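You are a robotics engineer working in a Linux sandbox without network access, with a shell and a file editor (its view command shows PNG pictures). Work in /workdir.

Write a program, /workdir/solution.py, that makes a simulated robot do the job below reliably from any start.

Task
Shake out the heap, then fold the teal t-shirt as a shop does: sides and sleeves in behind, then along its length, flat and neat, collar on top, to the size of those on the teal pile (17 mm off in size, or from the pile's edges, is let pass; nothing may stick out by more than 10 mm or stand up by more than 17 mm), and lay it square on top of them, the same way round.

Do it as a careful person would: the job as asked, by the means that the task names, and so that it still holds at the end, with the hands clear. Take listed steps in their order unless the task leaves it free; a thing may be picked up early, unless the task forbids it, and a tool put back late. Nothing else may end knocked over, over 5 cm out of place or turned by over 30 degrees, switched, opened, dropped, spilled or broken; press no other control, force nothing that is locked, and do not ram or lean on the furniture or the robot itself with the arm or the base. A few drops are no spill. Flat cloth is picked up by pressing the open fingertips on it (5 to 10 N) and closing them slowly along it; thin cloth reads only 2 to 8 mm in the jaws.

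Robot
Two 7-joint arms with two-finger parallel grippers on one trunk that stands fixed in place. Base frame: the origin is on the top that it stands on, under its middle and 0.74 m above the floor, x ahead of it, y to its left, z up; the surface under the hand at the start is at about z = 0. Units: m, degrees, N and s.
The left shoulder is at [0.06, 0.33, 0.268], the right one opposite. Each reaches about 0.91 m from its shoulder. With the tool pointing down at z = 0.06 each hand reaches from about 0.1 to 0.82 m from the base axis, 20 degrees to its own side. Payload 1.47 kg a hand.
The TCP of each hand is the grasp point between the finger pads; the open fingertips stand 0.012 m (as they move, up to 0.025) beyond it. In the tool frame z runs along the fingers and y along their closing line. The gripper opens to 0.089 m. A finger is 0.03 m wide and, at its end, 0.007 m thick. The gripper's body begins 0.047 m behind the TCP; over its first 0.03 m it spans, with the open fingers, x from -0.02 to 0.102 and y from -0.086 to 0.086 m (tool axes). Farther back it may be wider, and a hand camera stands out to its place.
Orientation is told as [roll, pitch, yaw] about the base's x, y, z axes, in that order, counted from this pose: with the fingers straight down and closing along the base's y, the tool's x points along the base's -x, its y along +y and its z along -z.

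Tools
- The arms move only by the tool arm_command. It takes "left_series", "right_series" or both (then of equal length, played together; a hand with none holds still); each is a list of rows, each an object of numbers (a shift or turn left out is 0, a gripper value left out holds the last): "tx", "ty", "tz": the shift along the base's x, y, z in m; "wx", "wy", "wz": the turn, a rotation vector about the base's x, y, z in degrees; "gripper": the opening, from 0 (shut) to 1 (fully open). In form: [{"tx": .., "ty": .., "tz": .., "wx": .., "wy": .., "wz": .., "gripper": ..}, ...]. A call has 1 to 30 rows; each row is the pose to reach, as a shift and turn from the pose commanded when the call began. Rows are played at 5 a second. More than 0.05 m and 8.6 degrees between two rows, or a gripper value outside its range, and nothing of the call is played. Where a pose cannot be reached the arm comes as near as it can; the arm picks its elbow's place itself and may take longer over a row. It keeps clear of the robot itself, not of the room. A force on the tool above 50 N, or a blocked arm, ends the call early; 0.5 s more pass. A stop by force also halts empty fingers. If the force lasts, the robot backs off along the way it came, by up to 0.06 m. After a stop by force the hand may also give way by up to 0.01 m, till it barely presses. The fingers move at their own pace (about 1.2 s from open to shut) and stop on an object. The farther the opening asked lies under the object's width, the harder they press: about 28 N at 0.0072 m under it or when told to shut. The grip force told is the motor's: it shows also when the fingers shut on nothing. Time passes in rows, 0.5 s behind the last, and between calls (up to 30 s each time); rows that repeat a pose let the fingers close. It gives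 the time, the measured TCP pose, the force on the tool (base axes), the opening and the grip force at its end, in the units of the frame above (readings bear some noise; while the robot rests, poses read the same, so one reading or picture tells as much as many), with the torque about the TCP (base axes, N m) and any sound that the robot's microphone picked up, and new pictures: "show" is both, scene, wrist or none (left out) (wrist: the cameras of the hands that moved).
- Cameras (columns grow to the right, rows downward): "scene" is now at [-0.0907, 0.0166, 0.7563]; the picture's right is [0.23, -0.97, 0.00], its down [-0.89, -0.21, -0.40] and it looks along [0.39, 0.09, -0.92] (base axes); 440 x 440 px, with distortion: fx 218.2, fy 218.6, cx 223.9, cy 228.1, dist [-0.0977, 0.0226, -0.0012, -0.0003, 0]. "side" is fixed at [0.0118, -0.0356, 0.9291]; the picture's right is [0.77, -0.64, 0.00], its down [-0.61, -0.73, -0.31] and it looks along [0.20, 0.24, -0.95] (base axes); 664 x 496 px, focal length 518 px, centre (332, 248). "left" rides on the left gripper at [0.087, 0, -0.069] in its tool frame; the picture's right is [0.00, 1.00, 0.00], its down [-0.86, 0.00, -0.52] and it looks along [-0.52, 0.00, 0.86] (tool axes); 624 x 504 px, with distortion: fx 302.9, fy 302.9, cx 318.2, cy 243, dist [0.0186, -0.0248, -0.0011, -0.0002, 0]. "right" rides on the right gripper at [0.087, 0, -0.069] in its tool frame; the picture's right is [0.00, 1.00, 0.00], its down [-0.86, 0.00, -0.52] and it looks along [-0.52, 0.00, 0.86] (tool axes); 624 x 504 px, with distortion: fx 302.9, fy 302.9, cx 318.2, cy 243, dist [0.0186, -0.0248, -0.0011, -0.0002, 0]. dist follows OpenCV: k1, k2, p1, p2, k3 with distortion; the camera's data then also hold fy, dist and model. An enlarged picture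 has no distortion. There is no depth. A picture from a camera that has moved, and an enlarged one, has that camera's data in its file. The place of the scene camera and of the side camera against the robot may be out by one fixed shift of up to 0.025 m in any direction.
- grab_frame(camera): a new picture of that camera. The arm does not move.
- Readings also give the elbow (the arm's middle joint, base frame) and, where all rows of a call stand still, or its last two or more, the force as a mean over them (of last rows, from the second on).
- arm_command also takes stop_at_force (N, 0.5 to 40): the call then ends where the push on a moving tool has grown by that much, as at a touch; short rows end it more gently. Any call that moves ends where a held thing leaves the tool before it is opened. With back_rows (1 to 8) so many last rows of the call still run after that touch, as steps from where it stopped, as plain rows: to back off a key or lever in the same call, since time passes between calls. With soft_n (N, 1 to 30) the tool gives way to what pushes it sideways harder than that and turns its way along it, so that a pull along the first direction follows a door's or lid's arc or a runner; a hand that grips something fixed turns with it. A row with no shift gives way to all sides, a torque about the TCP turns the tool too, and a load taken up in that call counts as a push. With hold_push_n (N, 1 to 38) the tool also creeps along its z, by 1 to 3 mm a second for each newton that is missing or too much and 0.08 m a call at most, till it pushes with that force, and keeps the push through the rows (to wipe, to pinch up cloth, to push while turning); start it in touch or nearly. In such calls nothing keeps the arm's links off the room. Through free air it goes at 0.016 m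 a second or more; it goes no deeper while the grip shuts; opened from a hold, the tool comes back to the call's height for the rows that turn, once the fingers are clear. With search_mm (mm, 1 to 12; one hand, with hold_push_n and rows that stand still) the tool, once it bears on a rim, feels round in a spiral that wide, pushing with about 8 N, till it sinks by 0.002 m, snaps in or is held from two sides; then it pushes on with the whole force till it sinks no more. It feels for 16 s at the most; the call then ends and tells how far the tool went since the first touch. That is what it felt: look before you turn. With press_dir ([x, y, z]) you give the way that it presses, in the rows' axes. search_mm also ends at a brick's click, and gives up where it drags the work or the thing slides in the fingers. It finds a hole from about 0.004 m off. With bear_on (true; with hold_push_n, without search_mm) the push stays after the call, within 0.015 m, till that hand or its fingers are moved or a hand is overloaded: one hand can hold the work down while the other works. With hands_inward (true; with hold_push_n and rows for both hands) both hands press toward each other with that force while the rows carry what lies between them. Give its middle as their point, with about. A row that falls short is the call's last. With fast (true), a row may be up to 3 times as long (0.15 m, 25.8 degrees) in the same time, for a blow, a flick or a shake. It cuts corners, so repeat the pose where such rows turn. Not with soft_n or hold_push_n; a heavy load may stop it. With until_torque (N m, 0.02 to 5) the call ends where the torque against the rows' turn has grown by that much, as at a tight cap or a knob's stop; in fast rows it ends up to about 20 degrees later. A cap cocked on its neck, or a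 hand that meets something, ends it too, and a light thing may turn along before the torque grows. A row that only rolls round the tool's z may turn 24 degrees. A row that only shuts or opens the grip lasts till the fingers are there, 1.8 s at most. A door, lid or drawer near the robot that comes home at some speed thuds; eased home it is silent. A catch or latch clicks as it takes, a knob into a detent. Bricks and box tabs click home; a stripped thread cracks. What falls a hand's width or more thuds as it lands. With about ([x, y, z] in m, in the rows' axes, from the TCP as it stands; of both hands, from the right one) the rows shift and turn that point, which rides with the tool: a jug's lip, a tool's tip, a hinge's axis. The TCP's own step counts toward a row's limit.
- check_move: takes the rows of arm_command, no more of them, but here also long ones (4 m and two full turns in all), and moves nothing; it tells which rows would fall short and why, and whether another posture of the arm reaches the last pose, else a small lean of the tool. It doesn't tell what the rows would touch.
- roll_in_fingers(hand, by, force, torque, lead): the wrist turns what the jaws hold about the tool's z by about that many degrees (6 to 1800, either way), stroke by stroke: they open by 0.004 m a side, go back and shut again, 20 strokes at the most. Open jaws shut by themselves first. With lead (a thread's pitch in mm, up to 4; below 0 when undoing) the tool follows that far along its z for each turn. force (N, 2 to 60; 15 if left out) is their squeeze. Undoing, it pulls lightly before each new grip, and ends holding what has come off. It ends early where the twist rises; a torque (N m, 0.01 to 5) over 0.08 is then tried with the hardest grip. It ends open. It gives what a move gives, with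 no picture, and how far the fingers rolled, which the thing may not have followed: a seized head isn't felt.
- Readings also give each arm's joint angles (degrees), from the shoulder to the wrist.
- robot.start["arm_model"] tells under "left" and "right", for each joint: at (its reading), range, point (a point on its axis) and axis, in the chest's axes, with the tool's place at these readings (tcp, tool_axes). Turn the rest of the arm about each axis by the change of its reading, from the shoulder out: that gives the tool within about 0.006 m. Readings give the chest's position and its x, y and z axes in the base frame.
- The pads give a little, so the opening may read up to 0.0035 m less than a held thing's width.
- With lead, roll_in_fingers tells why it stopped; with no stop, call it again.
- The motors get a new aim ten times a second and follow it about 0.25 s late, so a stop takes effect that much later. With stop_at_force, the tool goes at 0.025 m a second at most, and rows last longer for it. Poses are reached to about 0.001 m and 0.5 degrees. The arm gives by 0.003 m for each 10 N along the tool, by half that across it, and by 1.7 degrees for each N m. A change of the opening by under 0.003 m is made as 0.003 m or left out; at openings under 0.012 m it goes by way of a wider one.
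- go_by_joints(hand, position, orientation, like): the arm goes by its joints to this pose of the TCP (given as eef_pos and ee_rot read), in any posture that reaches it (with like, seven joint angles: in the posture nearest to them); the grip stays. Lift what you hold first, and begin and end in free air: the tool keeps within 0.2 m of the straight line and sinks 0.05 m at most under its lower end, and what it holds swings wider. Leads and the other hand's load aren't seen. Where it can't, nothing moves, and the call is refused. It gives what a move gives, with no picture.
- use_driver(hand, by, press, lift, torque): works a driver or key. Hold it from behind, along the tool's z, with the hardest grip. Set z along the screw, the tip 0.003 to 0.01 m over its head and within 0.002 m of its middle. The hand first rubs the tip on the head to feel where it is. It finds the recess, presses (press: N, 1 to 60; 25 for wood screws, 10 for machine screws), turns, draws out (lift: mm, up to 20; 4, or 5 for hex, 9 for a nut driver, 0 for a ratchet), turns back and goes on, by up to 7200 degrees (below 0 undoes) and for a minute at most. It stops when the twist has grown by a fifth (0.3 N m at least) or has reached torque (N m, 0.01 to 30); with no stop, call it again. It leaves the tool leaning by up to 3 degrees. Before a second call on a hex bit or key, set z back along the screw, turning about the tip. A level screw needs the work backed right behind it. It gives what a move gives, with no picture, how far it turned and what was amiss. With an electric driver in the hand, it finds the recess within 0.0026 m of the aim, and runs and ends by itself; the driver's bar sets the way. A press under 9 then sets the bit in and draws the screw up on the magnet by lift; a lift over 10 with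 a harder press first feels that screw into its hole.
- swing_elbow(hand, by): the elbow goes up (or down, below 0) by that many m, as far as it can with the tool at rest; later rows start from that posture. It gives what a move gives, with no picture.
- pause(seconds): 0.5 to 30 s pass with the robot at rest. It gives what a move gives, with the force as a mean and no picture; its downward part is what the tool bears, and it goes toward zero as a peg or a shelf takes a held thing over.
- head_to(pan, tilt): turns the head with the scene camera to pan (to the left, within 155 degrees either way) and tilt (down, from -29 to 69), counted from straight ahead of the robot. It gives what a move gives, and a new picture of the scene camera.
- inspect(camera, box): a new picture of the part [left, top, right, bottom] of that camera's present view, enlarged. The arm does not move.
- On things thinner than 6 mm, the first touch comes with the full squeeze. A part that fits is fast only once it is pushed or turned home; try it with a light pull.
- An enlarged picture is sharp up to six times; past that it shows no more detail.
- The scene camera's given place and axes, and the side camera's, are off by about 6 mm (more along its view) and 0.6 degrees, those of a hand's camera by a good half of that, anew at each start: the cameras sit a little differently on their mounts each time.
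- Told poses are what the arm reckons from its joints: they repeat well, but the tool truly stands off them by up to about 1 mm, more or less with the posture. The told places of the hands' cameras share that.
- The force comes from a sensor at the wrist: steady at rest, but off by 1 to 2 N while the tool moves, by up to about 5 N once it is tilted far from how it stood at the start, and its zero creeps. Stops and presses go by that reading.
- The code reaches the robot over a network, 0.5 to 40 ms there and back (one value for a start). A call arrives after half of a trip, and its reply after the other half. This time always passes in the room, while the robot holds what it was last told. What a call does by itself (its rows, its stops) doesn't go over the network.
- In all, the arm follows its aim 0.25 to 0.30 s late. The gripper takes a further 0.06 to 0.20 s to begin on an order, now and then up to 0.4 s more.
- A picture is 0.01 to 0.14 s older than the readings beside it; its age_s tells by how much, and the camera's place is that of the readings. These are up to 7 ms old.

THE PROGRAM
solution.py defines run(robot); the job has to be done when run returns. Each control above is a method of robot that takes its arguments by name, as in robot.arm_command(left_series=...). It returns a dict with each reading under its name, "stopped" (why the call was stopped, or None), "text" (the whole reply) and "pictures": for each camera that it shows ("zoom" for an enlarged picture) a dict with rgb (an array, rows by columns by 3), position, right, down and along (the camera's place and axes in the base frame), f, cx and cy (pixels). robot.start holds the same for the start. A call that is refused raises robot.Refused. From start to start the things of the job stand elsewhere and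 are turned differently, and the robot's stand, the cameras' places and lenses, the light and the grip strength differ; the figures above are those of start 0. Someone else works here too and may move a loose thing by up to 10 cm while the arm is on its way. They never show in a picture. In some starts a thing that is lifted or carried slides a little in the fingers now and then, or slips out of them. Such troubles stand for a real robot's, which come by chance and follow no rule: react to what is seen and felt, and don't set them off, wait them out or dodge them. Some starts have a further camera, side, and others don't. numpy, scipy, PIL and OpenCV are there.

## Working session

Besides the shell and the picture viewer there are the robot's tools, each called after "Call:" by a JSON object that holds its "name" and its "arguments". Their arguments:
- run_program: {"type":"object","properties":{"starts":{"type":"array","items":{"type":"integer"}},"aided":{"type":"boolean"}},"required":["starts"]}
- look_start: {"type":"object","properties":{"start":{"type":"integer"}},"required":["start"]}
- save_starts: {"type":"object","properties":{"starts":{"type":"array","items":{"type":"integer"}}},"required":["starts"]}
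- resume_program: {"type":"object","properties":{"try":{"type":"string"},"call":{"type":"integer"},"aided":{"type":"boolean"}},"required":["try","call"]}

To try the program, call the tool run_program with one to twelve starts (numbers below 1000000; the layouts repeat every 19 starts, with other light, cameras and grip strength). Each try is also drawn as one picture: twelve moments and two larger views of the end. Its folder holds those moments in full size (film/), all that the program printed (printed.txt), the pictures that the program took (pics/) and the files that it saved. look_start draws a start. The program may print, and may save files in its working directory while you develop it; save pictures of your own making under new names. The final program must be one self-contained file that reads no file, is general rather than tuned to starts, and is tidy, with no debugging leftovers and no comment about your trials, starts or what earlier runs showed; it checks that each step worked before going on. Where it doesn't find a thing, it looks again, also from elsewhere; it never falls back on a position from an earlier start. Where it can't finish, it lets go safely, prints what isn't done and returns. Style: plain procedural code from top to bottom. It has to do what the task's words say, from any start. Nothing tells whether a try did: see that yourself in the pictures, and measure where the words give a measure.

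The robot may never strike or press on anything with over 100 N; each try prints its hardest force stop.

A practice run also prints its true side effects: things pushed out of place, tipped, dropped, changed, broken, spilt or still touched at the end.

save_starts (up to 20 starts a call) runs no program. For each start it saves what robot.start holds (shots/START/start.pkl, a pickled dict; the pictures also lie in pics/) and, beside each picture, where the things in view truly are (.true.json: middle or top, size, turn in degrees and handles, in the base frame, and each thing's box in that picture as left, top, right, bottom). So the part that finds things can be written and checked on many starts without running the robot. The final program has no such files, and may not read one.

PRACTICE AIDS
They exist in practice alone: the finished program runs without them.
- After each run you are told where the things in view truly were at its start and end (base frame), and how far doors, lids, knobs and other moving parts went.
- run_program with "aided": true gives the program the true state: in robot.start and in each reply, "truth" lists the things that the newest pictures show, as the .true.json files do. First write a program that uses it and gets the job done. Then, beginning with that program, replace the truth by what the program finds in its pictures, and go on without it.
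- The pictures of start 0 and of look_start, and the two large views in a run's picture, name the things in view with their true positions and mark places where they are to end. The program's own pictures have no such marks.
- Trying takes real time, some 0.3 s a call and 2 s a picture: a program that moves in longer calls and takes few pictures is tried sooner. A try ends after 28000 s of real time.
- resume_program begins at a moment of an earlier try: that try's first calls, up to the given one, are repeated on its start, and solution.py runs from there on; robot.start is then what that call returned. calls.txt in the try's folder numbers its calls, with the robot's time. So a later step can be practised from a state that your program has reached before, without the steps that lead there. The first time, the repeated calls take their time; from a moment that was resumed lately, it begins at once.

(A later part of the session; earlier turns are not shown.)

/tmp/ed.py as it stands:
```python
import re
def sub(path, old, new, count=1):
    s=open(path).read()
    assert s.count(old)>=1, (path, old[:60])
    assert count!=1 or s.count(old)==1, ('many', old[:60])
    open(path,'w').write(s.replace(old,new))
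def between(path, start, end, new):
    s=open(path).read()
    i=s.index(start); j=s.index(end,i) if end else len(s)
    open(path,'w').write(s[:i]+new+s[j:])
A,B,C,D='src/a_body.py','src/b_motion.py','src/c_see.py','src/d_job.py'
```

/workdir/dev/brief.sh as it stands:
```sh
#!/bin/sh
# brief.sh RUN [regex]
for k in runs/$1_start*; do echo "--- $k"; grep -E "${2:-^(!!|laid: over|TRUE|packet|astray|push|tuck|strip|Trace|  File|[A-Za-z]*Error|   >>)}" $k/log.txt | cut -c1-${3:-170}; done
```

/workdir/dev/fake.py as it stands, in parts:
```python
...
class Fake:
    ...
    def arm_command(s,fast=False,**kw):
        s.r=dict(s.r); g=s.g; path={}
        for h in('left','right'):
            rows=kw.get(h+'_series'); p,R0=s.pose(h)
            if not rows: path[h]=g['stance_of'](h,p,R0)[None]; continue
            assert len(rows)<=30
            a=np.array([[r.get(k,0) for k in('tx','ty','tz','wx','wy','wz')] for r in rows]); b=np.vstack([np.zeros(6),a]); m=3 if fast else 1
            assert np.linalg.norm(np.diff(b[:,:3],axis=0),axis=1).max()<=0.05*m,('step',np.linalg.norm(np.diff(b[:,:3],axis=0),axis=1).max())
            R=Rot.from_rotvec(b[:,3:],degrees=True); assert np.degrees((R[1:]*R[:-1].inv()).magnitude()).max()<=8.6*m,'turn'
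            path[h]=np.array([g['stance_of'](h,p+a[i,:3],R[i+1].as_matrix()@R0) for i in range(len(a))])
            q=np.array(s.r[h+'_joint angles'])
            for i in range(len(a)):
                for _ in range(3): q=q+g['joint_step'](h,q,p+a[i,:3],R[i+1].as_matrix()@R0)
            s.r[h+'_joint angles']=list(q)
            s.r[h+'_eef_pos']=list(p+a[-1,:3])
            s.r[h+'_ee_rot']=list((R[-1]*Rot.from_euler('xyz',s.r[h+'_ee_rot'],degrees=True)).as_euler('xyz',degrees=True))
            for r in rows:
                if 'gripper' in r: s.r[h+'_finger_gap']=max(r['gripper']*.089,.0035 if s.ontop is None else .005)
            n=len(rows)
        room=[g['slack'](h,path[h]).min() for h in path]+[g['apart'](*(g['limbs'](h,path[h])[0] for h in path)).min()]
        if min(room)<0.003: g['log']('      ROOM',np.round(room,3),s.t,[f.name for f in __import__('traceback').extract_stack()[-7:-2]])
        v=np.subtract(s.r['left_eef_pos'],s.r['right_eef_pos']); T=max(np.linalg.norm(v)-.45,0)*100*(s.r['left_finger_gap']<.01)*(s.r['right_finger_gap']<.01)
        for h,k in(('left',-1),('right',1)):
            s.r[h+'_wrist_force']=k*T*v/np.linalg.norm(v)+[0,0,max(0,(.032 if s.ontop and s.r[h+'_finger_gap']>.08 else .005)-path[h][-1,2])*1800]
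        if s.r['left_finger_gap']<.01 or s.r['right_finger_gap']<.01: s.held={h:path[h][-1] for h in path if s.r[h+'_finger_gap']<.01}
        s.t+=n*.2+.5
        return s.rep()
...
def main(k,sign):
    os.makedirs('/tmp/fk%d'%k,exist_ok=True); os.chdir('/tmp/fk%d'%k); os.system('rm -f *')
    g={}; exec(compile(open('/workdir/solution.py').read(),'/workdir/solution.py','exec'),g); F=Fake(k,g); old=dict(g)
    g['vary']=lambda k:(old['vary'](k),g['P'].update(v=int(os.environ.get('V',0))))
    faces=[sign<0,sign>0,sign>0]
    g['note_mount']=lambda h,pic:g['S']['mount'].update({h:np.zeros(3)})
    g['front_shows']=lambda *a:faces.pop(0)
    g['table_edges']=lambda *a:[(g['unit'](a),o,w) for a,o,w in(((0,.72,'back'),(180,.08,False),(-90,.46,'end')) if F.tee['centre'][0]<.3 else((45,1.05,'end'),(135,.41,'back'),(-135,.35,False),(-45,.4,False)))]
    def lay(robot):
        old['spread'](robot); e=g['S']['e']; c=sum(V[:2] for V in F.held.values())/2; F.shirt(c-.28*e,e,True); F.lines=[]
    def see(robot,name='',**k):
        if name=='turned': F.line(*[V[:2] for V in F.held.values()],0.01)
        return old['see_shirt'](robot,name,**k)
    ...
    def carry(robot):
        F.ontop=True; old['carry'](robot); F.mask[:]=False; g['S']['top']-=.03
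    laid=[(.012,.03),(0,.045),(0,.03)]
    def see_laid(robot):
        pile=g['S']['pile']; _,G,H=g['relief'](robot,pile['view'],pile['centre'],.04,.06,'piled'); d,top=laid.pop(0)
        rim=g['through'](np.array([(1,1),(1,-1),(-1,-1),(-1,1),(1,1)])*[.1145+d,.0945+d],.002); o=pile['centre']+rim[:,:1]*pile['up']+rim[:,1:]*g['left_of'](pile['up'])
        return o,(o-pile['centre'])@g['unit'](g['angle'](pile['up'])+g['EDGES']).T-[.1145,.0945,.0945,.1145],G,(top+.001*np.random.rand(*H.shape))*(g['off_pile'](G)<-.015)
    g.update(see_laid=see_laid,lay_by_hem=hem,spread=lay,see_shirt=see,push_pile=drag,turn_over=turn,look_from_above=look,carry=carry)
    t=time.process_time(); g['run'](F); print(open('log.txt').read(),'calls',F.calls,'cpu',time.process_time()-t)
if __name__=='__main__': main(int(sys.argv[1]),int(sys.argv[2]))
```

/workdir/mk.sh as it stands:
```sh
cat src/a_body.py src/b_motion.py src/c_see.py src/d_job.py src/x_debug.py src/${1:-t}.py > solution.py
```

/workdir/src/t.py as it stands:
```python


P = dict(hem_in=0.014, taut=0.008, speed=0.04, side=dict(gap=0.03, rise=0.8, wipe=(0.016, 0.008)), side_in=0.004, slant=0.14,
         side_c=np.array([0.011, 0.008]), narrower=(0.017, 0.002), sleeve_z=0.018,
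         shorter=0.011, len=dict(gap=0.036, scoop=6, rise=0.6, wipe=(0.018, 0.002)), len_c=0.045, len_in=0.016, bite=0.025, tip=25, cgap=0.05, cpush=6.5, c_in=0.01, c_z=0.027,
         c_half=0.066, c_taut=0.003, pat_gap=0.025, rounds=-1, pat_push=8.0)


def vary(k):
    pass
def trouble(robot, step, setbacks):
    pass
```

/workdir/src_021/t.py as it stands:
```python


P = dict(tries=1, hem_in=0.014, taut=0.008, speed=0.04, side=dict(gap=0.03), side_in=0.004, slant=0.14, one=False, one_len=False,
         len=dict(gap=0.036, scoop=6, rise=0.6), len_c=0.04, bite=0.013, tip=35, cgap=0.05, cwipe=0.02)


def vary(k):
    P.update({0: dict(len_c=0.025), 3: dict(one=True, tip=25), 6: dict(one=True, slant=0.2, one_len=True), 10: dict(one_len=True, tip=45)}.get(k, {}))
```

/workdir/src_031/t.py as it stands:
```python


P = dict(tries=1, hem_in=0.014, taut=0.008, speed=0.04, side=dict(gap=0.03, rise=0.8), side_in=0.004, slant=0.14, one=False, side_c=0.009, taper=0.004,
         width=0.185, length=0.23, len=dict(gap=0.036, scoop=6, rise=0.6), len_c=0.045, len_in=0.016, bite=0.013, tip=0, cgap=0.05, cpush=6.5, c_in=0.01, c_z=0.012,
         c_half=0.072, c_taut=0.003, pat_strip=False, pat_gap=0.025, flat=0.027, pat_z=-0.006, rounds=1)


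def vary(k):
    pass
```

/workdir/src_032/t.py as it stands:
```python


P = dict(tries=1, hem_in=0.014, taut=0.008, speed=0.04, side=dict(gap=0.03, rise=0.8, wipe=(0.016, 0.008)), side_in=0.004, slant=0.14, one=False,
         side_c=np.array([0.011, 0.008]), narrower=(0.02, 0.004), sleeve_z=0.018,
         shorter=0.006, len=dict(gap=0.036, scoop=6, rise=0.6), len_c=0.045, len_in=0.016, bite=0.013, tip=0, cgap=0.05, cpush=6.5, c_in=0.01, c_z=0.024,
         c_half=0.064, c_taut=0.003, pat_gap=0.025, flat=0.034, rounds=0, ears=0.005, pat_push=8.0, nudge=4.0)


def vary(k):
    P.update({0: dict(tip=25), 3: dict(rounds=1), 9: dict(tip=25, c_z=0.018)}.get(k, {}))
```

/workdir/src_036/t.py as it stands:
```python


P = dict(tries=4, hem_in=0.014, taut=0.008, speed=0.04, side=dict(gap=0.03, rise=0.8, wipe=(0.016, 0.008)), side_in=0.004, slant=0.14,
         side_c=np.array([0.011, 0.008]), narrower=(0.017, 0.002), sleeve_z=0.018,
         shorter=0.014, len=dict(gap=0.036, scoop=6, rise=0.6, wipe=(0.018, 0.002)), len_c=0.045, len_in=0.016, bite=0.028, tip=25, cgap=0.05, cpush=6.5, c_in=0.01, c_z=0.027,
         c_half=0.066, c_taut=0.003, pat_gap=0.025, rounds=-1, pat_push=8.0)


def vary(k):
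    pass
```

```bash
cd /workdir; python3 - <<'E'
exec(open('/tmp/ed.py').read())
F='/workdir/dev/fake.py'
sub(F,"F.mask[:]=False; g['S']['top']-=.03","F.mask[:]=False")
sub(F,"""            n=len(rows)
""","""            s.r[h+'_grasp_force']=28*(s.r[h+'_finger_gap']<.01)
            n=len(rows)
""")
E
sh mk.sh; (timeout 280 python3 dev/fake.py 0 -1 2>&1 | cut -c1-170 > /tmp/o1 & timeout 280 python3 dev/fake.py 1 1 2>&1 | cut -c1-170 > /tmp/o2; wait); grep -v -e press -e elbow -e pinched /tmp/o1 | tail -70; grep -e '!!' -e '==' -e Error -e ROOM -e calls /tmp/o2
```

```text
== survey 0.0
shirt [array([0.16, 0.08]), array([0.19, 0.64])] [np.False_, np.False_]
pile {'centre': [0.121, 0.519], 'up': [0.988, -0.156], 'length': 0.229, 'width': 0.182} -9.0
relief pile median 0.036 p95 0.036 p99.5 0.036
gauged {'centre': [0.12, 0.517], 'up': [0.988, -0.155], 'length': 0.231, 'width': 0.184, 'top': 0.036} -8.9
== make_room 11.1
astray 0.0 [0. 0.] 0
work place [0.39 0.  ] -180 -0.096
== spread 11.1
misfit 0.123 60
both ends: room -0.029 {'right': [0.07, -0.01, 0.0, 37.81, -31.6, -24.52], 'left': [0.24, 0.13, 0.0, 38.28, -7.85, -6.19]}
draw left [0.466 0.301] 0.025 3
stretch 0.235 2.1
laid t 46.0 | l [0.279, 0.233, 0.032] F0.0014376473154685064 gap 0.0035 q[-17, -13, 45, 164, 16, 38, 90] | r [0.278, -0.235, 0.032] F-0.0014376473154685064 gap 0.0035 q[2
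== lay_by_hem 46.7
hem 0.183 [[0.462, 0.307], [0.39, 0.139]] area 0.032
!! Spoilt the hem does not lie open
== make_room 57.8
astray 0.0 [0. 0.] 0
work place [0.39 0.  ] -180 -0.096
== spread 57.8
misfit 0.107 30
both ends: room 0.025 {'left': [0.46, 0.28, 0.0, 32.98, 0.0, 0.0], 'right': [0.21, 0.12, 0.0, 33.46, 0.0, 0.0]}
stretch 0.238 2.6
change hands: room 0.016 ('left', 'right') {'left': [0.59, 0.0, 0.01, -31.91, 0.0, -0.0], 'right': [0.19, 0.0, 0.01, 68.5, 0.0, 0.0]} 74.7
both ends: room 0.025 {'right': [0.59, 0.0, 0.0, -0.0, 0.0, 0.0], 'left': [0.19, 0.0, 0.0, 0.0, 0.0, 0.0]}
stretch 0.24 3.0
laid t 104.1 | l [0.278, 0.239, 0.032] F-0.0020172169580728 gap 0.0035 q[33, -10, -11, 165, -4, 37, -64] | r [0.279, -0.237, 0.032] F0.0020172169580728 gap 0.0035 q[-10, 
== lay_by_hem 104.8
hem 0.036 [[0.601, 0.018], [0.601, -0.018]] area 0.0417
!! Spoilt the hem does not lie open
== make_room 113.0
astray 0.0 [0. 0.] 0
work place [0.39 0.  ] -180 -0.096
== spread 113.0
misfit 0.091 170
both ends: room 0.025 {'right': [0.59, 0.01, 0.0, 3.38, 0.0, 0.0], 'left': [0.19, -0.01, 0.0, 3.77, 0.0, 0.0]}
stretch 0.24 3.0
change hands: room 0.016 ('left', 'right') {'left': [0.59, 0.0, 0.01, -31.91, 0.0, -0.0], 'right': [0.19, 0.0, 0.01, 68.5, 0.0, 0.0]} 128.7
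both ends: room 0.025 {'right': [0.59, 0.0, 0.0, -0.0, 0.0, 0.0], 'left': [0.19, 0.0, 0.0, 0.0, 0.0, 0.0]}
stretch 0.24 3.0
laid t 159.4 | l [0.278, 0.239, 0.032] F-0.0020172169580728 gap 0.0035 q[36, -11, -15, 165, -5, 37, -63] | r [0.279, -0.237, 0.032] F0.0020172169580728 gap 0.0035 q[29, -
== lay_by_hem 160.1
hem 0.036 [[0.601, 0.018], [0.601, -0.018]] area 0.0417
!! Spoilt the hem does not lie open
== make_room 178.3
astray 0.0 [0. 0.] 0
work place [0.39 0.  ] -180 -0.096
== spread 178.3
misfit 0.091 170
both ends: room 0.025 {'right': [0.59, 0.01, 0.0, 3.38, 0.0, 0.0], 'left': [0.19, -0.01, 0.0, 3.77, 0.0, 0.0]}
stretch 0.24 3.0
Traceback (most recent call last):
  File "/workdir/solution.py", line 1965, in run
    work(robot)
    ~~~~^^^^^^^
  File "/workdir/solution.py", line 1850, in work
    STEPS[k](robot)
    ~~~~~~~~^^^^^^^
  File "/workdir/solution.py", line 1301, in spread
    wrong_side = S.pop('face up', False) or half > 0.175 and front_shows(robot) != (S['sign'] < 0)
                                                             ~~~~~~~~~~~^^^^^^^
  File "/workdir/dev/fake.py", line 92, in <lambda>
    g['front_shows']=lambda *a:faces.pop(0)
                               ~~~~~~~~~^^^
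IndexError: pop from empty list

 calls 101 cpu 9.712033313
== survey 0.0
== make_room 11.7
== spread 11.7
      ROOM [0.025 0.027 0.002] 20.9 ['run', 'work', 'spread', 'hold_up', 'glide']
== lay_by_hem 35.5
!! Spoilt the hem does not lie open
== make_room 44.7
== spread 44.7
== lay_by_hem 95.8
!! Spoilt the hem does not lie open
== make_room 108.5
== spread 108.5
== lay_by_hem 159.0
!! Spoilt the hem does not lie open
== make_room 168.2
== spread 168.2
IndexError: pop from empty list
 calls 101 cpu 17.664706172
```

```bash
cd /workdir; python3 - <<'E'
exec(open('/tmp/ed.py').read())
F='/workdir/dev/fake.py'
sub(F,"    t=time.process_time(); g['run'](F)","    for n in('lay_by_hem','spread','carry'): g[n].__name__=n\n    g['STEPS']=tuple(g[f.__name__] for f in g['STEPS'])\n    t=time.process_time(); g['run'](F)")
sub(F,"lambda *a:faces.pop(0)","lambda *a:faces.pop(0) if faces else sign<0")
sub(F,"faces=[sign<0,sign>0,sign>0]","faces=[sign>0]")
E
(timeout 280 python3 dev/fake.py 0 -1 2>&1 | cut -c1-150 > /tmp/o1 & timeout 280 python3 dev/fake.py 1 1 2>&1 | cut -c1-170 > /tmp/o2; wait); grep -v -e press -e elbow -e pinched -e '^over' -e '^turn over' /tmp/o1 | tail -60; grep -e '!!' -e '==' -e Error -e ROOM -e calls /tmp/o2
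```

```text
== survey 0.0
shirt [array([0.16, 0.08]), array([0.19, 0.64])] [np.False_, np.False_]
pile {'centre': [0.121, 0.519], 'up': [0.988, -0.156], 'length': 0.229, 'width': 0.182} -9.0
relief pile median 0.036 p95 0.036 p99.5 0.036
gauged {'centre': [0.12, 0.517], 'up': [0.988, -0.155], 'length': 0.231, 'width': 0.184, 'top': 0.036} -8.9
== make_room 11.1
astray 0.0 [0. 0.] 0
work place [0.39 0.  ] -180 -0.096
== spread 11.1
misfit 0.123 60
both ends: room -0.029 {'right': [0.07, -0.01, 0.0, 37.81, -31.6, -24.52], 'left': [0.24, 0.13, 0.0, 38.28, -7.85, -6.19]}
draw left [0.466 0.301] 0.025 3
stretch 0.235 2.1
change hands: room 0.016 ('left', 'right') {'left': [0.59, 0.0, 0.01, -31.91, 0.0, -0.0], 'right': [0.19, 0.0, 0.01, 68.5, 0.0, 0.0]} 41.7
both ends: room 0.025 {'right': [0.59, 0.0, 0.0, -0.0, 0.0, 0.0], 'left': [0.19, 0.0, 0.0, 0.0, 0.0, 0.0]}
stretch 0.24 3.0
laid t 71.6 | l [0.278, 0.239, 0.032] F-0.0020172169580728 gap 0.0035 q[33, -10, -11, 165, -4, 37, -64] | r [0.279, -0.237, 0.032] F0.0020172169580728
== lay_by_hem 72.3
hem 0.318 [[0.559, 0.16], [0.561, -0.158]] area 0.117
hem room 0.025 {'left': [0.545, 0.14, 0.002, -89.64, 0.0, 0.0], 'right': [0.546, -0.138, 0.002, 90.36, 0.0, 0.0]}
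laid t 88.7 | l [0.59, 0.147, 0.03] F0.0 gap 0.0035 q[28, 33, -9, 106, 8, 41, -76] | r [0.59, -0.147, 0.03] F0.0 gap 0.0035 q[25, 32, -6, 106, 5, 40, 
== check_open 90.6
open -180 [0.611 0.   ] width 0.32 lengths [0.41 0.41] 0.43 sleeves [ 0.204 -0.206] area 0.138
neck 0.005
== fold_first_side 93.7
side [0.083 0.091] [0.076 0.075 0.073 0.073 0.101 0.109 0.073] other [0.16  0.164 0.207]
side [0.083 0.091] [0.013 0.012 0.01  0.01  0.008 0.005 0.005] other [0.159 0.163 0.207]
== fold_second_side 106.8
side [0.07  0.085] [0.089 0.087 0.087 0.084 0.117 0.121 0.079] other [0.097 0.097 0.096]
side [0.07  0.085] [0.022 0.02  0.018 0.013 0.01  0.007 0.008] other [0.096 0.096 0.095]
== fold_length 122.5
strip widths [0.188 0.19  0.188 0.188 0.188 0.188] middles [-0.    -0.     0.    -0.001 -0.001 -0.001] length 0.428 all 0.19 0.0
== fetch_pile 135.2
packet 0.236 0.189 fill 0.941 -179.5
pile {'centre': [0.12, 0.517], 'up': [0.988, -0.154], 'length': 0.231, 'width': 0.184} -8.9
push left 0.012 [0.46  0.217] -30 [0.03, 0.612, -0.009, 126.147, 5.899, -8.075] 148.6
pile {'centre': [0.46, 0.217], 'up': [0.85, -0.526], 'length': 0.231, 'width': 0.184} -31.8
relief pile median 0.036 p95 0.036 p99.5 0.036
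gauged {'centre': [0.46, 0.216], 'up': [0.851, -0.525], 'length': 0.232, 'width': 0.184, 'top': 0.036} -31.7
== carry 166.0
carry 0.023 {'left': ([0.408, 0.062, 0.001, 90.466, 0.122, -15.0], [0.402, 0.334, 0.067, 58.313, 13.394, -25.896]), 'right': ([0.409, -0.07, 0.001, 90
down t 179.0 | l [0.411, 0.319, 0.091] F0.0 gap 0.005 q[-20, -10, 11, 156, 54, 37, 3] | r [0.344, 0.211, 0.092] F0.0 gap 0.005 q[95, 30, -30, 112, -36
== neaten 184.8
relief piled median -0.004 p95 -0.004 p99.5 -0.004
tuck left 0.012 [0.517, 0.087, 0.047, -31.687, 0.0, 0.0]
tuck left 0.012 [0.344, 0.219, 0.047, 58.313, -10.506, -17.019]
tuck left 0.012 [0.385, 0.285, 0.047, 58.313, -2.626, -4.255]
relief piled median -0.004 p95 -0.004 p99.5 -0.004
relief piled median -0.004 p95 -0.004 p99.5 -0.004
short [0.003 0.003 0.003 0.003]
== put_back 244.8
astray 0.456 [ 0.341 -0.301] -23
push left 0.003 [0.12  0.527] 13 [0.565, 0.115, -0.009, -31.687, -11.062, 6.829] 244.8
pile {'centre': [0.123, 0.534], 'up': [0.932, -0.362], 'length': 0.216, 'width': 0.172} -21.2
astray 0.025 [0.004 0.017] -12
end t 259.1 | l [0.377, 0.513, 0.225] F0.0 gap 0.089 q[-24, -23, -4, 141, -2, 56, 2] | r [0.425, -0.349, 0.225] F0.0 gap 0.089 q[9, -24, -11, 141, -5,
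 calls 123 cpu 22.706091949999998
== survey 0.0
== make_room 11.7
== spread 11.7
      ROOM [0.025 0.027 0.002] 20.9 ['work', 'lay', 'spread', 'hold_up', 'glide']
== lay_by_hem 59.9
== check_open 78.8
== fold_first_side 81.3
== fold_second_side 105.5
== fold_length 122.7
== fetch_pile 133.6
== carry 140.6
== neaten 160.5
== put_back 221.3
 calls 101 cpu 14.043586199
```

```bash
cd /workdir; sed -i 's/pat_gap=0.025, rounds=-1/pat_gap=0.025, tries=4, rounds=-1/' src/t.py; sh mk.sh; python3 -c "exec(open('solution.py').read())"
```

```text
(no output)
```

Call:
{"name": "run_program", "arguments": {"starts": [57,60,62,63,64,67,68,70,72,75], "aided": true}}

```text
start 57: the program ran to its end; ended at 396 s after 177 calls; force stops 0; side effects: none; picture: runs/037_start57/film.png
truly, at the start (base frame, m): teal t-shirt middle [0.169, 0.057, 0.032], its own corners (two of the hem, then the upper outer ends) [[0.165, 0.136, 0.001], [0.174, 0.064, 0.001], [0.071, 0.008, 0.001], [0.246, 0.112, 0.001]], the middle of its top edge [0.147, -0.027, 0.005], 20% lying open; folded teal t-shirt middle [0.13, 0.545, 0.031], turned -105.0 degrees
truly, at the end (base frame, m): teal t-shirt middle [0.109, 0.531, 0.053], its own corners (two of the hem, then the upper outer ends) [[0.208, 0.532, 0.049], [0.182, 0.468, 0.047], [0.124, 0.469, 0.05], [0.129, 0.52, 0.052]], the middle of its top edge [0.225, 0.514, 0.043], 28% lying open; folded teal t-shirt middle [0.123, 0.515, 0.031], turned -110.0 degrees; folded teal t-shirt middle [0.132, 0.525, 0.01], turned -110.0 degrees; duster middle [0.281, 0.764, 0.018], its own corners [[0.375, 0.816, 0.005], [0.372, 0.729, 0.01], [0.19, 0.757, 0.001], [0.243, 0.85, 0.001]], 25% lying open

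start 60: the program ran to its end; ended at 393 s after 174 calls; force stops 0; side effects: none; picture: runs/037_start60/film.png
truly, at the start (base frame, m): teal t-shirt middle [0.151, 0.063, 0.032], its own corners (two of the hem, then the upper outer ends) [[0.155, -0.016, 0.001], [0.146, 0.056, 0.001], [0.249, 0.112, 0.001], [0.074, 0.008, 0.001]], the middle of its top edge [0.173, 0.147, 0.005], 20% lying open; folded teal t-shirt middle [0.089, 0.508, 0.031], turned -95.0 degrees; folded teal t-shirt middle [0.099, 0.507, 0.01], turned -97.0 degrees
truly, at the end (base frame, m): teal t-shirt middle [0.082, 0.491, 0.054], its own corners (two of the hem, then the upper outer ends) [[0.172, 0.548, 0.047], [0.154, 0.427, 0.05], [0.096, 0.447, 0.059], [0.114, 0.515, 0.049]], the middle of its top edge [0.204, 0.492, 0.042], 29% lying open; duster middle [0.281, 0.764, 0.018], its own corners [[0.374, 0.816, 0.005], [0.371, 0.729, 0.01], [0.189, 0.758, 0.001], [0.242, 0.85, 0.001]], 25% lying open; folded teal t-shirt middle [0.09, 0.491, 0.031], turned -95.0 degrees; folded teal t-shirt middle [0.094, 0.48, 0.01], turned -100.0 degrees

start 62: the program ran to its end; ended at 364 s after 151 calls; force stops 0; side effects: none; picture: runs/037_start62/film.png
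truly, at the start (base frame, m): teal t-shirt middle [0.169, 0.057, 0.032], its own corners (two of the hem, then the upper outer ends) [[0.165, 0.136, 0.001], [0.174, 0.064, 0.001], [0.071, 0.008, 0.001], [0.246, 0.112, 0.001]], the middle of its top edge [0.147, -0.027, 0.005], 20% lying open
truly, at the end (base frame, m): teal t-shirt middle [0.052, 0.5, 0.053], its own corners (two of the hem, then the upper outer ends) [[0.132, 0.561, 0.046], [0.126, 0.442, 0.049], [0.084, 0.444, 0.054], [0.054, 0.529, 0.05]], the middle of its top edge [0.172, 0.484, 0.034], 29% lying open; duster middle [0.281, 0.764, 0.018], its own corners [[0.375, 0.816, 0.005], [0.372, 0.729, 0.01], [0.19, 0.757, 0.001], [0.243, 0.85, 0.001]], 25% lying open; folded teal t-shirt middle [0.053, 0.5, 0.031], turned -96.0 degrees; folded teal t-shirt middle [0.058, 0.492, 0.01], turned -101.0 degrees

start 63: the program ran to its end; ended at 308 s after 134 calls; force stops 0; side effects: none; picture: runs/037_start63/film.png
truly, at the start (base frame, m): teal t-shirt middle [0.169, 0.057, 0.032], its own corners (two of the hem, then the upper outer ends) [[0.165, 0.136, 0.001], [0.174, 0.064, 0.001], [0.071, 0.008, 0.001], [0.246, 0.112, 0.001]], the middle of its top edge [0.147, -0.027, 0.005], 20% lying open
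truly, at the end (base frame, m): teal t-shirt middle [0.091, 0.536, 0.054], its own corners (two of the hem, then the upper outer ends) [[0.199, 0.562, 0.047], [0.152, 0.475, 0.049], [0.106, 0.475, 0.054], [0.106, 0.57, 0.056]], the middle of its top edge [0.208, 0.511, 0.043], 29% lying open; duster middle [0.281, 0.764, 0.018], its own corners [[0.375, 0.816, 0.005], [0.372, 0.729, 0.01], [0.19, 0.757, 0.001], [0.243, 0.85, 0.001]], 25% lying open; folded teal t-shirt middle [0.097, 0.533, 0.031], turned -105.0 degrees; folded teal t-shirt middle [0.103, 0.535, 0.01], turned -107.0 degrees

start 64: the program ran to its end; ended at 260 s after 120 calls; force stops 0; side effects: none; picture: runs/037_start64/film.png
truly, at the start (base frame, m): teal t-shirt middle [0.485, 0.274, 0.032], its own corners (two of the hem, then the upper outer ends) [[0.538, 0.333, 0.001], [0.493, 0.276, 0.001], [0.381, 0.309, 0.001], [0.578, 0.259, 0.001]], the middle of its top edge [0.41, 0.231, 0.005], 20% lying open; folded teal t-shirt middle [0.219, -0.092, 0.031], turned 65.0 degrees; folded teal t-shirt middle [0.206, -0.093, 0.01], turned 62.0 degrees
truly, at the end (base frame, m): teal t-shirt middle [0.226, -0.094, 0.054], its own corners (two of the hem, then the upper outer ends) [[0.134, -0.106, 0.044], [0.205, -0.026, 0.056], [0.243, -0.046, 0.057], [0.203, -0.129, 0.055]], the middle of its top edge [0.126, -0.022, 0.042], 29% lying open; folded teal t-shirt middle [0.219, -0.092, 0.031], turned 65.0 degrees; folded teal t-shirt middle [0.206, -0.093, 0.01], turned 62.0 degrees

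start 67: the program ran to its end; ended at 349 s after 157 calls; force stops 0; side effects: none; picture: runs/037_start67/film.png
truly, at the start (base frame, m): teal t-shirt middle [0.151, 0.063, 0.032], its own corners (two of the hem, then the upper outer ends) [[0.155, -0.016, 0.001], [0.146, 0.056, 0.001], [0.249, 0.112, 0.001], [0.074, 0.008, 0.001]], the middle of its top edge [0.173, 0.147, 0.005], 20% lying open; folded teal t-shirt middle [0.14, 0.526, 0.031], turned -96.0 degrees
truly, at the end (base frame, m): teal t-shirt middle [0.124, 0.534, 0.053], its own corners (two of the hem, then the upper outer ends) [[0.226, 0.582, 0.048], [0.251, 0.485, 0.051], [0.113, 0.513, 0.057], [0.114, 0.579, 0.05]], the middle of its top edge [0.231, 0.555, 0.05], 27% lying open; folded teal t-shirt middle [0.139, 0.533, 0.031], turned -83.0 degrees; folded teal t-shirt middle [0.148, 0.541, 0.01], turned -86.0 degrees; duster middle [0.281, 0.764, 0.018], its own corners [[0.375, 0.816, 0.005], [0.372, 0.729, 0.01], [0.19, 0.757, 0.001], [0.243, 0.85, 0.001]], 25% lying open

start 68: the program ran to its end; ended at 431 s after 161 calls; force stops 0; side effects: tee pile was pushed out of place; picture: runs/037_start68/film.png
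truly, at the start (base frame, m): teal t-shirt middle [0.169, 0.057, 0.032], its own corners (two of the hem, then the upper outer ends) [[0.165, 0.136, 0.001], [0.174, 0.064, 0.001], [0.071, 0.008, 0.001], [0.246, 0.112, 0.001]], the middle of its top edge [0.147, -0.027, 0.005], 20% lying open; folded teal t-shirt middle [0.098, 0.528, 0.031], turned -117.0 degrees; folded teal t-shirt middle [0.107, 0.532, 0.01], turned -120.0 degrees
truly, at the end (base frame, m): teal t-shirt middle [0.31, -0.017, 0.015], its own corners (two of the hem, then the upper outer ends) [[0.193, 0.009, 0.008], [0.193, -0.051, 0.006], [0.287, -0.079, 0.009], [0.325, 0.011, 0.017]], the middle of its top edge [0.209, -0.029, 0.002], 26% lying open; folded teal t-shirt middle [0.288, 0.296, 0.031], turned -152.0 degrees; folded teal t-shirt middle [0.289, 0.29, 0.01], turned -154.0 degrees; duster middle [0.281, 0.764, 0.018], its own corners [[0.375, 0.816, 0.005], [0.372, 0.729, 0.01], [0.19, 0.757, 0.001], [0.243, 0.85, 0.001]], 25% lying open

start 70: the program ran to its end; ended at 387 s after 183 calls; force stops 0; side effects: none; picture: runs/037_start70/film.png
truly, at the start (base frame, m): teal t-shirt middle [0.151, 0.063, 0.032], its own corners (two of the hem, then the upper outer ends) [[0.155, -0.016, 0.001], [0.146, 0.056, 0.001], [0.249, 0.112, 0.001], [0.074, 0.008, 0.001]], the middle of its top edge [0.173, 0.147, 0.005], 20% lying open; duster middle [0.281, 0.764, 0.018], its own corners [[0.375, 0.816, 0.005], [0.372, 0.729, 0.01], [0.19, 0.757, 0.001], [0.243, 0.85, 0.001]], 25% lying open; folded teal t-shirt middle [0.101, 0.552, 0.031], turned -75.0 degrees; folded teal t-shirt middle [0.111, 0.564, 0.01], turned -78.0 degrees
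truly, at the end (base frame, m): teal t-shirt middle [0.088, 0.539, 0.055], its own corners (two of the hem, then the upper outer ends) [[0.122, 0.618, 0.053], [0.185, 0.526, 0.046], [0.13, 0.508, 0.056], [0.096, 0.606, 0.056]], the middle of its top edge [0.201, 0.594, 0.039], 28% lying open; duster middle [0.281, 0.764, 0.018], its own corners [[0.375, 0.816, 0.005], [0.372, 0.729, 0.01], [0.19, 0.757, 0.001], [0.243, 0.85, 0.001]], 25% lying open; folded teal t-shirt middle [0.089, 0.552, 0.031], turned -64.0 degrees; folded teal t-shirt middle [0.106, 0.552, 0.01], turned -71.0 degrees

start 72: the program ran to its end; ended at 502 s after 228 calls; force stops 0; side effects: none; picture: runs/037_start72/film.png
truly, at the start (base frame, m): teal t-shirt middle [0.169, 0.057, 0.032], its own corners (two of the hem, then the upper outer ends) [[0.165, 0.136, 0.001], [0.174, 0.064, 0.001], [0.071, 0.008, 0.001], [0.246, 0.112, 0.001]], the middle of its top edge [0.147, -0.027, 0.005], 20% lying open; folded teal t-shirt middle [0.132, 0.504, 0.031], turned -84.0 degrees; folded teal t-shirt middle [0.144, 0.512, 0.01], turned -87.0 degrees
truly, at the end (base frame, m): teal t-shirt middle [0.112, 0.497, 0.054], its own corners (two of the hem, then the upper outer ends) [[0.202, 0.538, 0.046], [0.223, 0.453, 0.048], [0.109, 0.47, 0.047], [0.088, 0.537, 0.051]], the middle of its top edge [0.222, 0.511, 0.043], 27% lying open; folded teal t-shirt middle [0.138, 0.496, 0.031], turned -85.0 degrees; folded teal t-shirt middle [0.142, 0.498, 0.01], turned -87.0 degrees; duster middle [0.281, 0.764, 0.018], its own corners [[0.375, 0.816, 0.005], [0.372, 0.729, 0.01], [0.19, 0.757, 0.001], [0.243, 0.85, 0.001]], 25% lying open

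start 75: the program ran to its end; ended at 381 s after 155 calls; force stops 0; side effects: none; picture: runs/037_start75/film.png
truly, at the start (base frame, m): teal t-shirt middle [0.169, 0.057, 0.032], its own corners (two of the hem, then the upper outer ends) [[0.165, 0.136, 0.001], [0.174, 0.064, 0.001], [0.071, 0.008, 0.001], [0.246, 0.112, 0.001]], the middle of its top edge [0.147, -0.027, 0.005], 20% lying open; folded teal t-shirt middle [0.119, 0.527, 0.031], turned -118.0 degrees; folded teal t-shirt middle [0.128, 0.53, 0.01], turned -121.0 degrees
truly, at the end (base frame, m): teal t-shirt middle [0.105, 0.528, 0.055], its own corners (two of the hem, then the upper outer ends) [[0.197, 0.555, 0.045], [0.17, 0.464, 0.044], [0.112, 0.47, 0.054], [0.128, 0.574, 0.058]], the middle of its top edge [0.212, 0.474, 0.043], 28% lying open; folded teal t-shirt middle [0.119, 0.522, 0.031], turned -108.0 degrees; folded teal t-shirt middle [0.12, 0.522, 0.01], turned -110.0 degrees; duster middle [0.281, 0.764, 0.018], its own corners [[0.375, 0.816, 0.005], [0.372, 0.729, 0.01], [0.19, 0.757, 0.001], [0.243, 0.85, 0.001]], 25% lying open
```

```bash
cd /workdir; sh dev/brief.sh 037 '!!|^push|astray|TRUE|^laid:|^short|^packet|Error|^tuck' 150 | cut -c1-170
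```

```text
--- runs/037_start57
astray 0.0 [0. 0.] 0
packet 0.213 0.188 fill 0.927 -178.0
push left 0.007 [0.471 0.249] -40 [-0.002, 0.608, -0.009, 166.297, 9.715, -2.369] 203.9
!! Halt an arm was stopped
laid: over [ 0.006  0.012  0.005 -0.001] top 0.045 287.3
TRUE  mid [-18.  -2.] [[-107, -88], [108, -75], [67, 105], [-114, 82]] top 0.08 pile seen off [-4.  2.] 1.3
tuck left 0.012 [0.555, 0.281, 0.044, -48.705, 0.0, 0.0]
tuck left 0.006 [0.428, 0.368, 0.044, 41.295, 0.0, 0.0]
laid: over [ 0.008 -0.006  0.02  -0.008] top 0.046 304.1
TRUE  mid [-17.  -4.] [[-108, -87], [106, -80], [69, 100], [-108, 84]] top 0.081 pile seen off [-0. 14.] 5.3
tuck left 0.02 [0.44, 0.186, 0.044, -48.705, 0.0, 0.0]
tuck left 0.015 [0.397, 0.232, 0.044, -48.705, 0.0, 0.0]
tuck left 0.011 [0.353, 0.275, 0.044, -48.705, -3.3, 3.757]
laid: over [ 0.011 -0.003  0.007 -0.01 ] top 0.053 328.6
TRUE  mid [-18.  11.] [[-101, -71], [102, -60], [68, 105], [-115, 86]] top 0.087 pile seen off [-0. 14.] 5.3
tuck left 0.011 [0.403, 0.338, 0.044, 41.295, 0.0, 0.0]
tuck left 0.007 [0.448, 0.159, 0.044, -48.705, 0.0, 0.0]
laid: over [ 0.005 -0.001  0.006 -0.01 ] top 0.05 345.7
TRUE  mid [-17.  11.] [[-102, -72], [103, -60], [69, 105], [-116, 84]] top 0.086 pile seen off [-0. 14.] 5.3
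laid: over [ 0.009 -0.     0.006 -0.006] top 0.038 374.0
TRUE  mid [-19.  10.] [[-105, -80], [107, -63], [102, 84], [-122, 85]] top 0.072 pile seen off [-0. 14.] 5.3
short [-0.004  0.005 -0.002  0.011]
astray 0.448 [ 0.339 -0.288] -35
push left 0.029 [0.131 0.549] 35 [0.557, 0.148, -0.009, -48.705, -6.599, 7.513] 374.0
astray 0.017 [-0.005 -0.016] 0
TRUE final mid [-19.  10.] [[-105, -82], [108, -60], [102, 85], [-122, 87]] top 0.072 pile seen off [-4. 18.] 6.4
--- runs/037_start60
astray 0.0 [0. 0.] 0
packet 0.212 0.186 fill 0.914 178.4
push left 0.004 [0.468 0.266] -40 [-0.011, 0.598, -0.009, 131.243, 6.593, -7.519] 223.5
push right 0.018 [0.469 0.279] 30 [0.272, 0.214, -0.009, 13.541, 9.722, 2.341] 259.1
push right 0.027 [0.471 0.29 ] 0 [0.316, 0.294, -0.009, 184.24, 9.973, 0.739] 281.0
laid: over [-0.004  0.012  0.     0.003] top 0.044 328.6
TRUE  mid [-7.  3.] [[-99, -83], [109, -75], [98, 102], [-102, 86]] top 0.078 pile seen off [-2. -0.] 0.3
tuck left 0.012 [0.547, 0.314, 0.043, -41.744, 0.0, 0.0]
tuck left 0.005 [0.505, 0.361, 0.043, -41.744, 0.0, 0.0]
laid: over [-0.001 -0.002  0.007  0.002] top 0.048 341.7
TRUE  mid [-6. -1.] [[-98, -84], [110, -78], [95, 97], [-100, 84]] top 0.08 pile seen off [-2.  3.] 2.3
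laid: over [0.    0.002 0.006 0.002] top 0.037 369.4
TRUE  mid [-6.  1.] [[-100, -89], [115, -77], [102, 100], [-111, 78]] top 0.074 pile seen off [-2.  3.] 2.3
short [ 0.005  0.002 -0.001  0.003]
astray 0.436 [ 0.372 -0.219] -38
push left 0.013 [0.088 0.506] 38 [0.562, 0.189, -0.009, -41.744, -9.7, 8.655] 369.4
astray 0.018 [ 0.002 -0.017] 1
TRUE final mid [-8. -1.] [[-102, -90], [113, -77], [102, 99], [-111, 78]] top 0.074 pile seen off [ 0. -2.] 2.0
--- runs/037_start62
astray 0.0 [0. 0.] 0
packet 0.212 0.186 fill 0.93 -179.8
push left 0.006 [0.47  0.235] -50 [-0.055, 0.598, -0.009, 135.77, 7.165, -6.975] 187.7
push right 0.008 [0.476 0.232] 20 [0.274, 0.216, -0.009, 189.421, 9.865, 1.637] 228.2
laid: over [-0.005  0.01   0.014  0.005] top 0.041 285.8
TRUE  mid [-2. -3.] [[-91, -88], [113, -93], [103, 85], [-101, 88]] top 0.077 pile seen off [0. 0.] 0.8
tuck left 0.014 [0.429, 0.164, 0.044, -55.24, 0.0, 0.0]
tuck left 0.01 [0.547, 0.266, 0.044, -55.24, 0.0, 0.0]
tuck left 0.006 [0.388, 0.205, 0.044, -55.24, 0.0, 0.0]
laid: over [-0.006  0.001 -0.001  0.006] top 0.048 306.5
TRUE  mid [-2.  0.] [[-86, -88], [114, -84], [101, 89], [-101, 88]] top 0.082 pile seen off [0. 0.] 0.8
laid: over [-0.007  0.005  0.002  0.006] top 0.036 332.9
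TRUE  mid [-1.  1.] [[-89, -89], [119, -85], [104, 93], [-101, 88]] top 0.073 pile seen off [0. 0.] 0.8
short [ 0.012 -0.001  0.002 -0.001]
astray 0.5 [ 0.413 -0.269] -56
push left 0.008 [0.05  0.515] 56 [0.545, 0.13, -0.009, -55.24, -7.412, 10.68] 332.9
astray 0.02 [ 0.012 -0.014] -6
TRUE final mid [-1. -0.] [[-89, -90], [118, -83], [104, 93], [-103, 88]] top 0.071 pile seen off [9. 3.] 1.1
--- runs/037_start63
astray 0.0 [0. 0.] 0
packet 0.213 0.183 fill 0.915 -176.2
push left 0.011 [0.499 0.175] -60 [-0.04, 0.598, -0.009, 172.212, 9.908, -1.355] 176.1
laid: over [-0.004  0.007  0.004  0.   ] top 0.045 255.6
TRUE  mid [-8.  0.] [[-103, -79], [108, -83], [95, 98], [-100, 83]] top 0.08 pile seen off [-1.  2.] 0.2
laid: over [-0.003  0.006  0.003  0.003] top 0.039 277.9
TRUE  mid [-7. -0.] [[-97, -85], [110, -84], [97, 98], [-103, 84]] top 0.074 pile seen off [-1.  2.] 0.2
short [ 0.007 -0.002  0.001  0.002]
astray 0.555 [ 0.406 -0.369] -56
push left 0.028 [0.099 0.555] 56 [0.565, 0.058, -0.009, -63.798, -4.415, 8.972] 277.9
astray 0.021 [ 0.002 -0.021] -4
TRUE final mid [-7.  1.] [[-98, -86], [111, -82], [96, 100], [-103, 83]] top 0.074 pile seen off [4. 3.] 3.6
--- runs/037_start64
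astray 0.0 [0. 0.] 0
packet 0.217 0.181 fill 0.911 -11.7
laid: over [-0.005 -0.001  0.004 -0.002] top 0.043 233.2
TRUE  mid [-8. -0.] [[-102, 89], [-105, -82], [110, -90], [108, 74]] top 0.08 pile seen off [-1.  2.] 0.5
laid: over [-0.004 -0.001  0.004  0.002] top 0.038 253.6
TRUE  mid [-7. -1.] [[-103, 89], [-106, -83], [113, -93], [103, 84]] top 0.074 pile seen off [-1.  2.] 0.5
short [ 0.008  0.005 -0.001  0.002]
astray 0.0 [0. 0.] 0
TRUE final mid [-7. -1.] [[-103, 89], [-106, -83], [113, -93], [103, 84]] top 0.074 pile seen off [-1.  2.] 0.5
--- runs/037_start67
astray 0.0 [0. 0.] 0
packet 0.23 0.186 fill 0.852 176.6
push left 0.012 [0.44  0.328] -10 [0.046, 0.619, -0.009, 130.266, 6.463, -7.631] 214.2
laid: over [-0.003  0.001  0.009 -0.012] top 0.044 285.3
TRUE  mid [-13.   0.] [[-95, -83], [97, -85], [92, 83], [-105, 89]] top 0.08 pile seen off [1. 2.] 0.5
tuck left 0.009 [0.483, 0.241, 0.043, -10.484, 0.0, 0.0]
laid: over [-0.004  0.001 -0.002 -0.008] top 0.051 295.3
TRUE  mid [-14.   2.] [[-94, -83], [99, -61], [92, 84], [-105, 89]] top 0.085 pile seen off [1. 2.] 0.5
laid: over [-0.001  0.002  0.001 -0.009] top 0.039 323.1
TRUE  mid [-14.   1.] [[-100, -84], [101, -73], [90, 88], [-107, 89]] top 0.071 pile seen off [1. 2.] 0.5
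short [ 0.003 -0.     0.001  0.013]
astray 0.358 [ 0.3   -0.195] -6
push left 0.003 [0.14  0.538] 16 [0.526, 0.236, -0.009, -55.484, -7.366, 10.712] 323.1
astray 0.023 [-0.007  0.01 ] 14
TRUE final mid [-15.   3.] [[-110, 88], [-99, -85], [101, -71], [88, 91]] top 0.071 pile seen off [-5.  5.] 1.8
--- runs/037_start68
astray 0.0 [0. 0.] 0
packet 0.213 0.186 fill 0.909 -178.4
push left 0.005 [0.439 0.288] 0 [0.044, 0.647, -0.009, 108.742, 3.213, -9.47] 171.2
push left 0.032 [0.241 0.255] 0 [0.444, 0.258, -0.009, 7.51, -9.914, -1.307] 207.6
push right 0.017 [0.281 0.293] 0 [0.17, 0.142, -0.009, 51.698, 6.198, 7.848] 230.2
push right 0.012 [0.312 0.337] 0 [0.211, 0.181, -0.009, 56.444, 5.528, 8.333] 249.4
!! Halt the pile does not come within reach
packet 0.213 0.186 fill 0.911 -178.4
push left 0.021 [0.263 0.261] 0 [0.353, 0.463, -0.009, 61.634, -4.751, -8.799] 284.5
push right 0.007 [0.303 0.307] 0 [0.213, 0.146, -0.009, 61.591, 4.758, 8.796] 310.3
push right 0.003 [0.335 0.349] 0 [0.255, 0.184, -0.009, 65.954, 4.075, 9.132] 329.1
push left 0.008 [0.286 0.292] 0 [0.353, 0.48, -0.009, 72.192, -3.058, -9.521] 349.1
!! Halt the pile does not come within reach
packet 0.214 0.186 fill 0.905 -178.4
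push right 0.004 [0.367 0.357] 60 [0.195, 0.21, -0.009, 28.384, 8.798, 4.754] 389.3
!! Halt an arm was stopped
packet 0.213 0.186 fill 0.912 -178.4
push right 0.004 [0.367 0.357] 60 [0.195, 0.21, -0.009, 28.39, 8.797, 4.755] 413.2
!! Halt an arm was stopped
--- runs/037_start70
astray 0.0 [0. 0.] 0
packet 0.215 0.188 fill 0.885 -176.7
push left 0.009 [0.444 0.334] -30 [-0.018, 0.605, -0.009, 150.346, 8.69, -4.948] 207.6
laid: over [-0.007 -0.002  0.014 -0.001] top 0.042 278.3
TRUE  mid [-6. -5.] [[-101, -87], [109, -92], [107, 86], [-95, 82]] top 0.077 pile seen off [-1. -0.] 0.8
tuck left 0.014 [0.475, 0.261, 0.043, -6.234, 0.0, 0.0]
tuck left 0.01 [0.414, 0.263, 0.043, -6.234, 0.0, 0.0]
laid: over [ 0.005  0.024 -0.012 -0.004] top 0.045 294.9
TRUE  mid [-6. -1.] [[-96, 84], [-100, -85], [109, -88], [107, 89]] top 0.077 pile seen off [  6. -20.] -6.2
tuck left 0.024 [0.487, 0.411, 0.043, -6.234, 0.0, 0.0]
tuck left 0.016 [0.427, 0.414, 0.043, -6.234, 0.0, 0.0]
tuck left 0.007 [0.369, 0.432, 0.043, -6.234, 0.0, 0.0]
laid: over [ 0.008  0.011 -0.005 -0.005] top 0.055 317.0
TRUE  mid [ -8. -11.] [[-102, -88], [109, -94], [105, 69], [-101, 69]] top 0.088 pile seen off [  8. -15.] -5.2
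tuck left 0.011 [0.506, 0.412, 0.043, -6.234, 0.0, 0.0]
tuck left 0.008 [0.338, 0.366, 0.043, 83.766, -2.715, -24.852]
laid: over [ 0.002  0.011 -0.005 -0.005] top 0.055 335.4
TRUE  mid [ -6. -11.] [[-101, -90], [110, -92], [113, 58], [-95, 74]] top 0.088 pile seen off [  8. -15.] -4.2
laid: over [ 0.011  0.011 -0.003 -0.006] top 0.042 359.5
TRUE  mid [ -7. -10.] [[-102, -93], [110, -96], [115, 70], [-112, 70]] top 0.074 pile seen off [  8. -15.] -4.2
short [-0.009 -0.01   0.004  0.01 ]
astray 0.4 [ 0.337 -0.214] -22
push left 0.006 [0.104 0.554] 22 [0.534, 0.25, -0.009, -51.234, -8.14, 10.136] 359.5
astray 0.019 [-0.009 -0.005] 11
TRUE final mid [ -7. -11.] [[-112, 72], [-104, -93], [109, -99], [116, 68]] top 0.074 pile seen off [ 4. -6.] -0.1
--- runs/037_start72
astray 0.0 [0. 0.] 0
!! Slip [{'left': array([ 0.226     ,  0.13605404,  0.37      , 90.        ,  0.        
astray 0.0 [0. 0.] 0
!! Spoilt the hem does not lie open
astray 0.0 [0. 0.] 0
!! Spoilt the hem does not lie open
astray 0.0 [0. 0.] 0
packet 0.201 0.203 fill 0.89 175.6
push left 0.015 [0.473 0.244] -60 [0.02, 0.577, -0.009, 141.714, 7.849, -6.196] 362.2
laid: over [ 0.009  0.005  0.002 -0.015] top 0.046 436.1
TRUE  mid [-26.   2.] [[-111, -92], [90, -70], [67, 99], [-116, 90]] top 0.08 pile seen off [-2.  0.] 0.6
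tuck left 0.009 [0.429, 0.354, 0.043, 43.617, 0.0, 0.0]
tuck left 0.005 [0.478, 0.373, 0.043, -46.383, 0.0, 0.0]
laid: over [ 0.002  0.003  0.    -0.015] top 0.047 453.7
TRUE  mid [-22.   1.] [[-110, -90], [92, -73], [73, 96], [-110, 85]] top 0.082 pile seen off [-2.  0.] 0.6
laid: over [ 0.005  0.004  0.002 -0.014] top 0.039 481.1
TRUE  mid [-23.   2.] [[-112, -91], [91, -73], [72, 99], [-114, 89]] top 0.071 pile seen off [-2.  0.] 0.6
short [0.    0.001 0.003 0.019]
astray 0.432 [ 0.341 -0.253] -53
push left 0.019 [0.133 0.504] 48 [0.561, 0.138, -0.009, -46.383, -6.898, 7.24] 481.1
astray 0.007 [-0.005 -0.005] 1
TRUE final mid [-26.   3.] [[-117, 93], [-108, -91], [89, -70], [70, 101]] top 0.073 pile seen off [-10.   4.] 3.2
--- runs/037_start75
astray 0.0 [0. 0.] 0
packet 0.207 0.183 fill 0.925 175.8
push left 0.01 [0.438 0.307] 10 [0.068, 0.649, -0.009, 106.992, 2.922, -9.563] 179.6
push right 0.006 [0.467 0.302] 20 [0.256, 0.207, -0.009, 32.314, 8.451, 5.346] 214.9
push left 0.019 [0.466 0.254] -10 [0.407, 0.441, -0.009, 101.716, 2.031, -9.792] 242.4
laid: over [ 0.002  0.002  0.    -0.005] top 0.059 294.9
TRUE  mid [-13.   1.] [[-101, -86], [105, -83], [90, 80], [-104, 85]] top 0.085 pile seen off [-1.  0.] -0.1
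laid: over [ 0.003  0.001  0.001 -0.001] top 0.049 321.6
TRUE  mid [-13.   1.] [[-104, -87], [107, -86], [95, 80], [-109, 87]] top 0.076 pile seen off [-1.  0.] -0.1
laid: over [ 0.003  0.001  0.001 -0.   ] top 0.046 343.7
TRUE  mid [-14.   1.] [[-104, -87], [109, -85], [95, 82], [-109, 87]] top 0.075 pile seen off [-1.  0.] -0.1
laid: over [ 0.003  0.001  0.002 -0.   ] top 0.044 359.4
TRUE  mid [-14.   1.] [[-104, -87], [108, -84], [94, 82], [-110, 88]] top 0.074 pile seen off [-1.  0.] -0.1
short [0.001 0.004 0.003 0.006]
astray 0.442 [ 0.354 -0.264] -9
push left 0.004 [0.118 0.527] 14 [0.578, 0.17, -0.009, -37.053, -10.375, 7.833] 359.4
astray 0.016 [-0.002 -0.004] 10
TRUE final mid [-15.   1.] [[-107, -85], [104, -87], [95, 80], [-110, 89]] top 0.075 pile seen off [-3. -1.] 0.1
```

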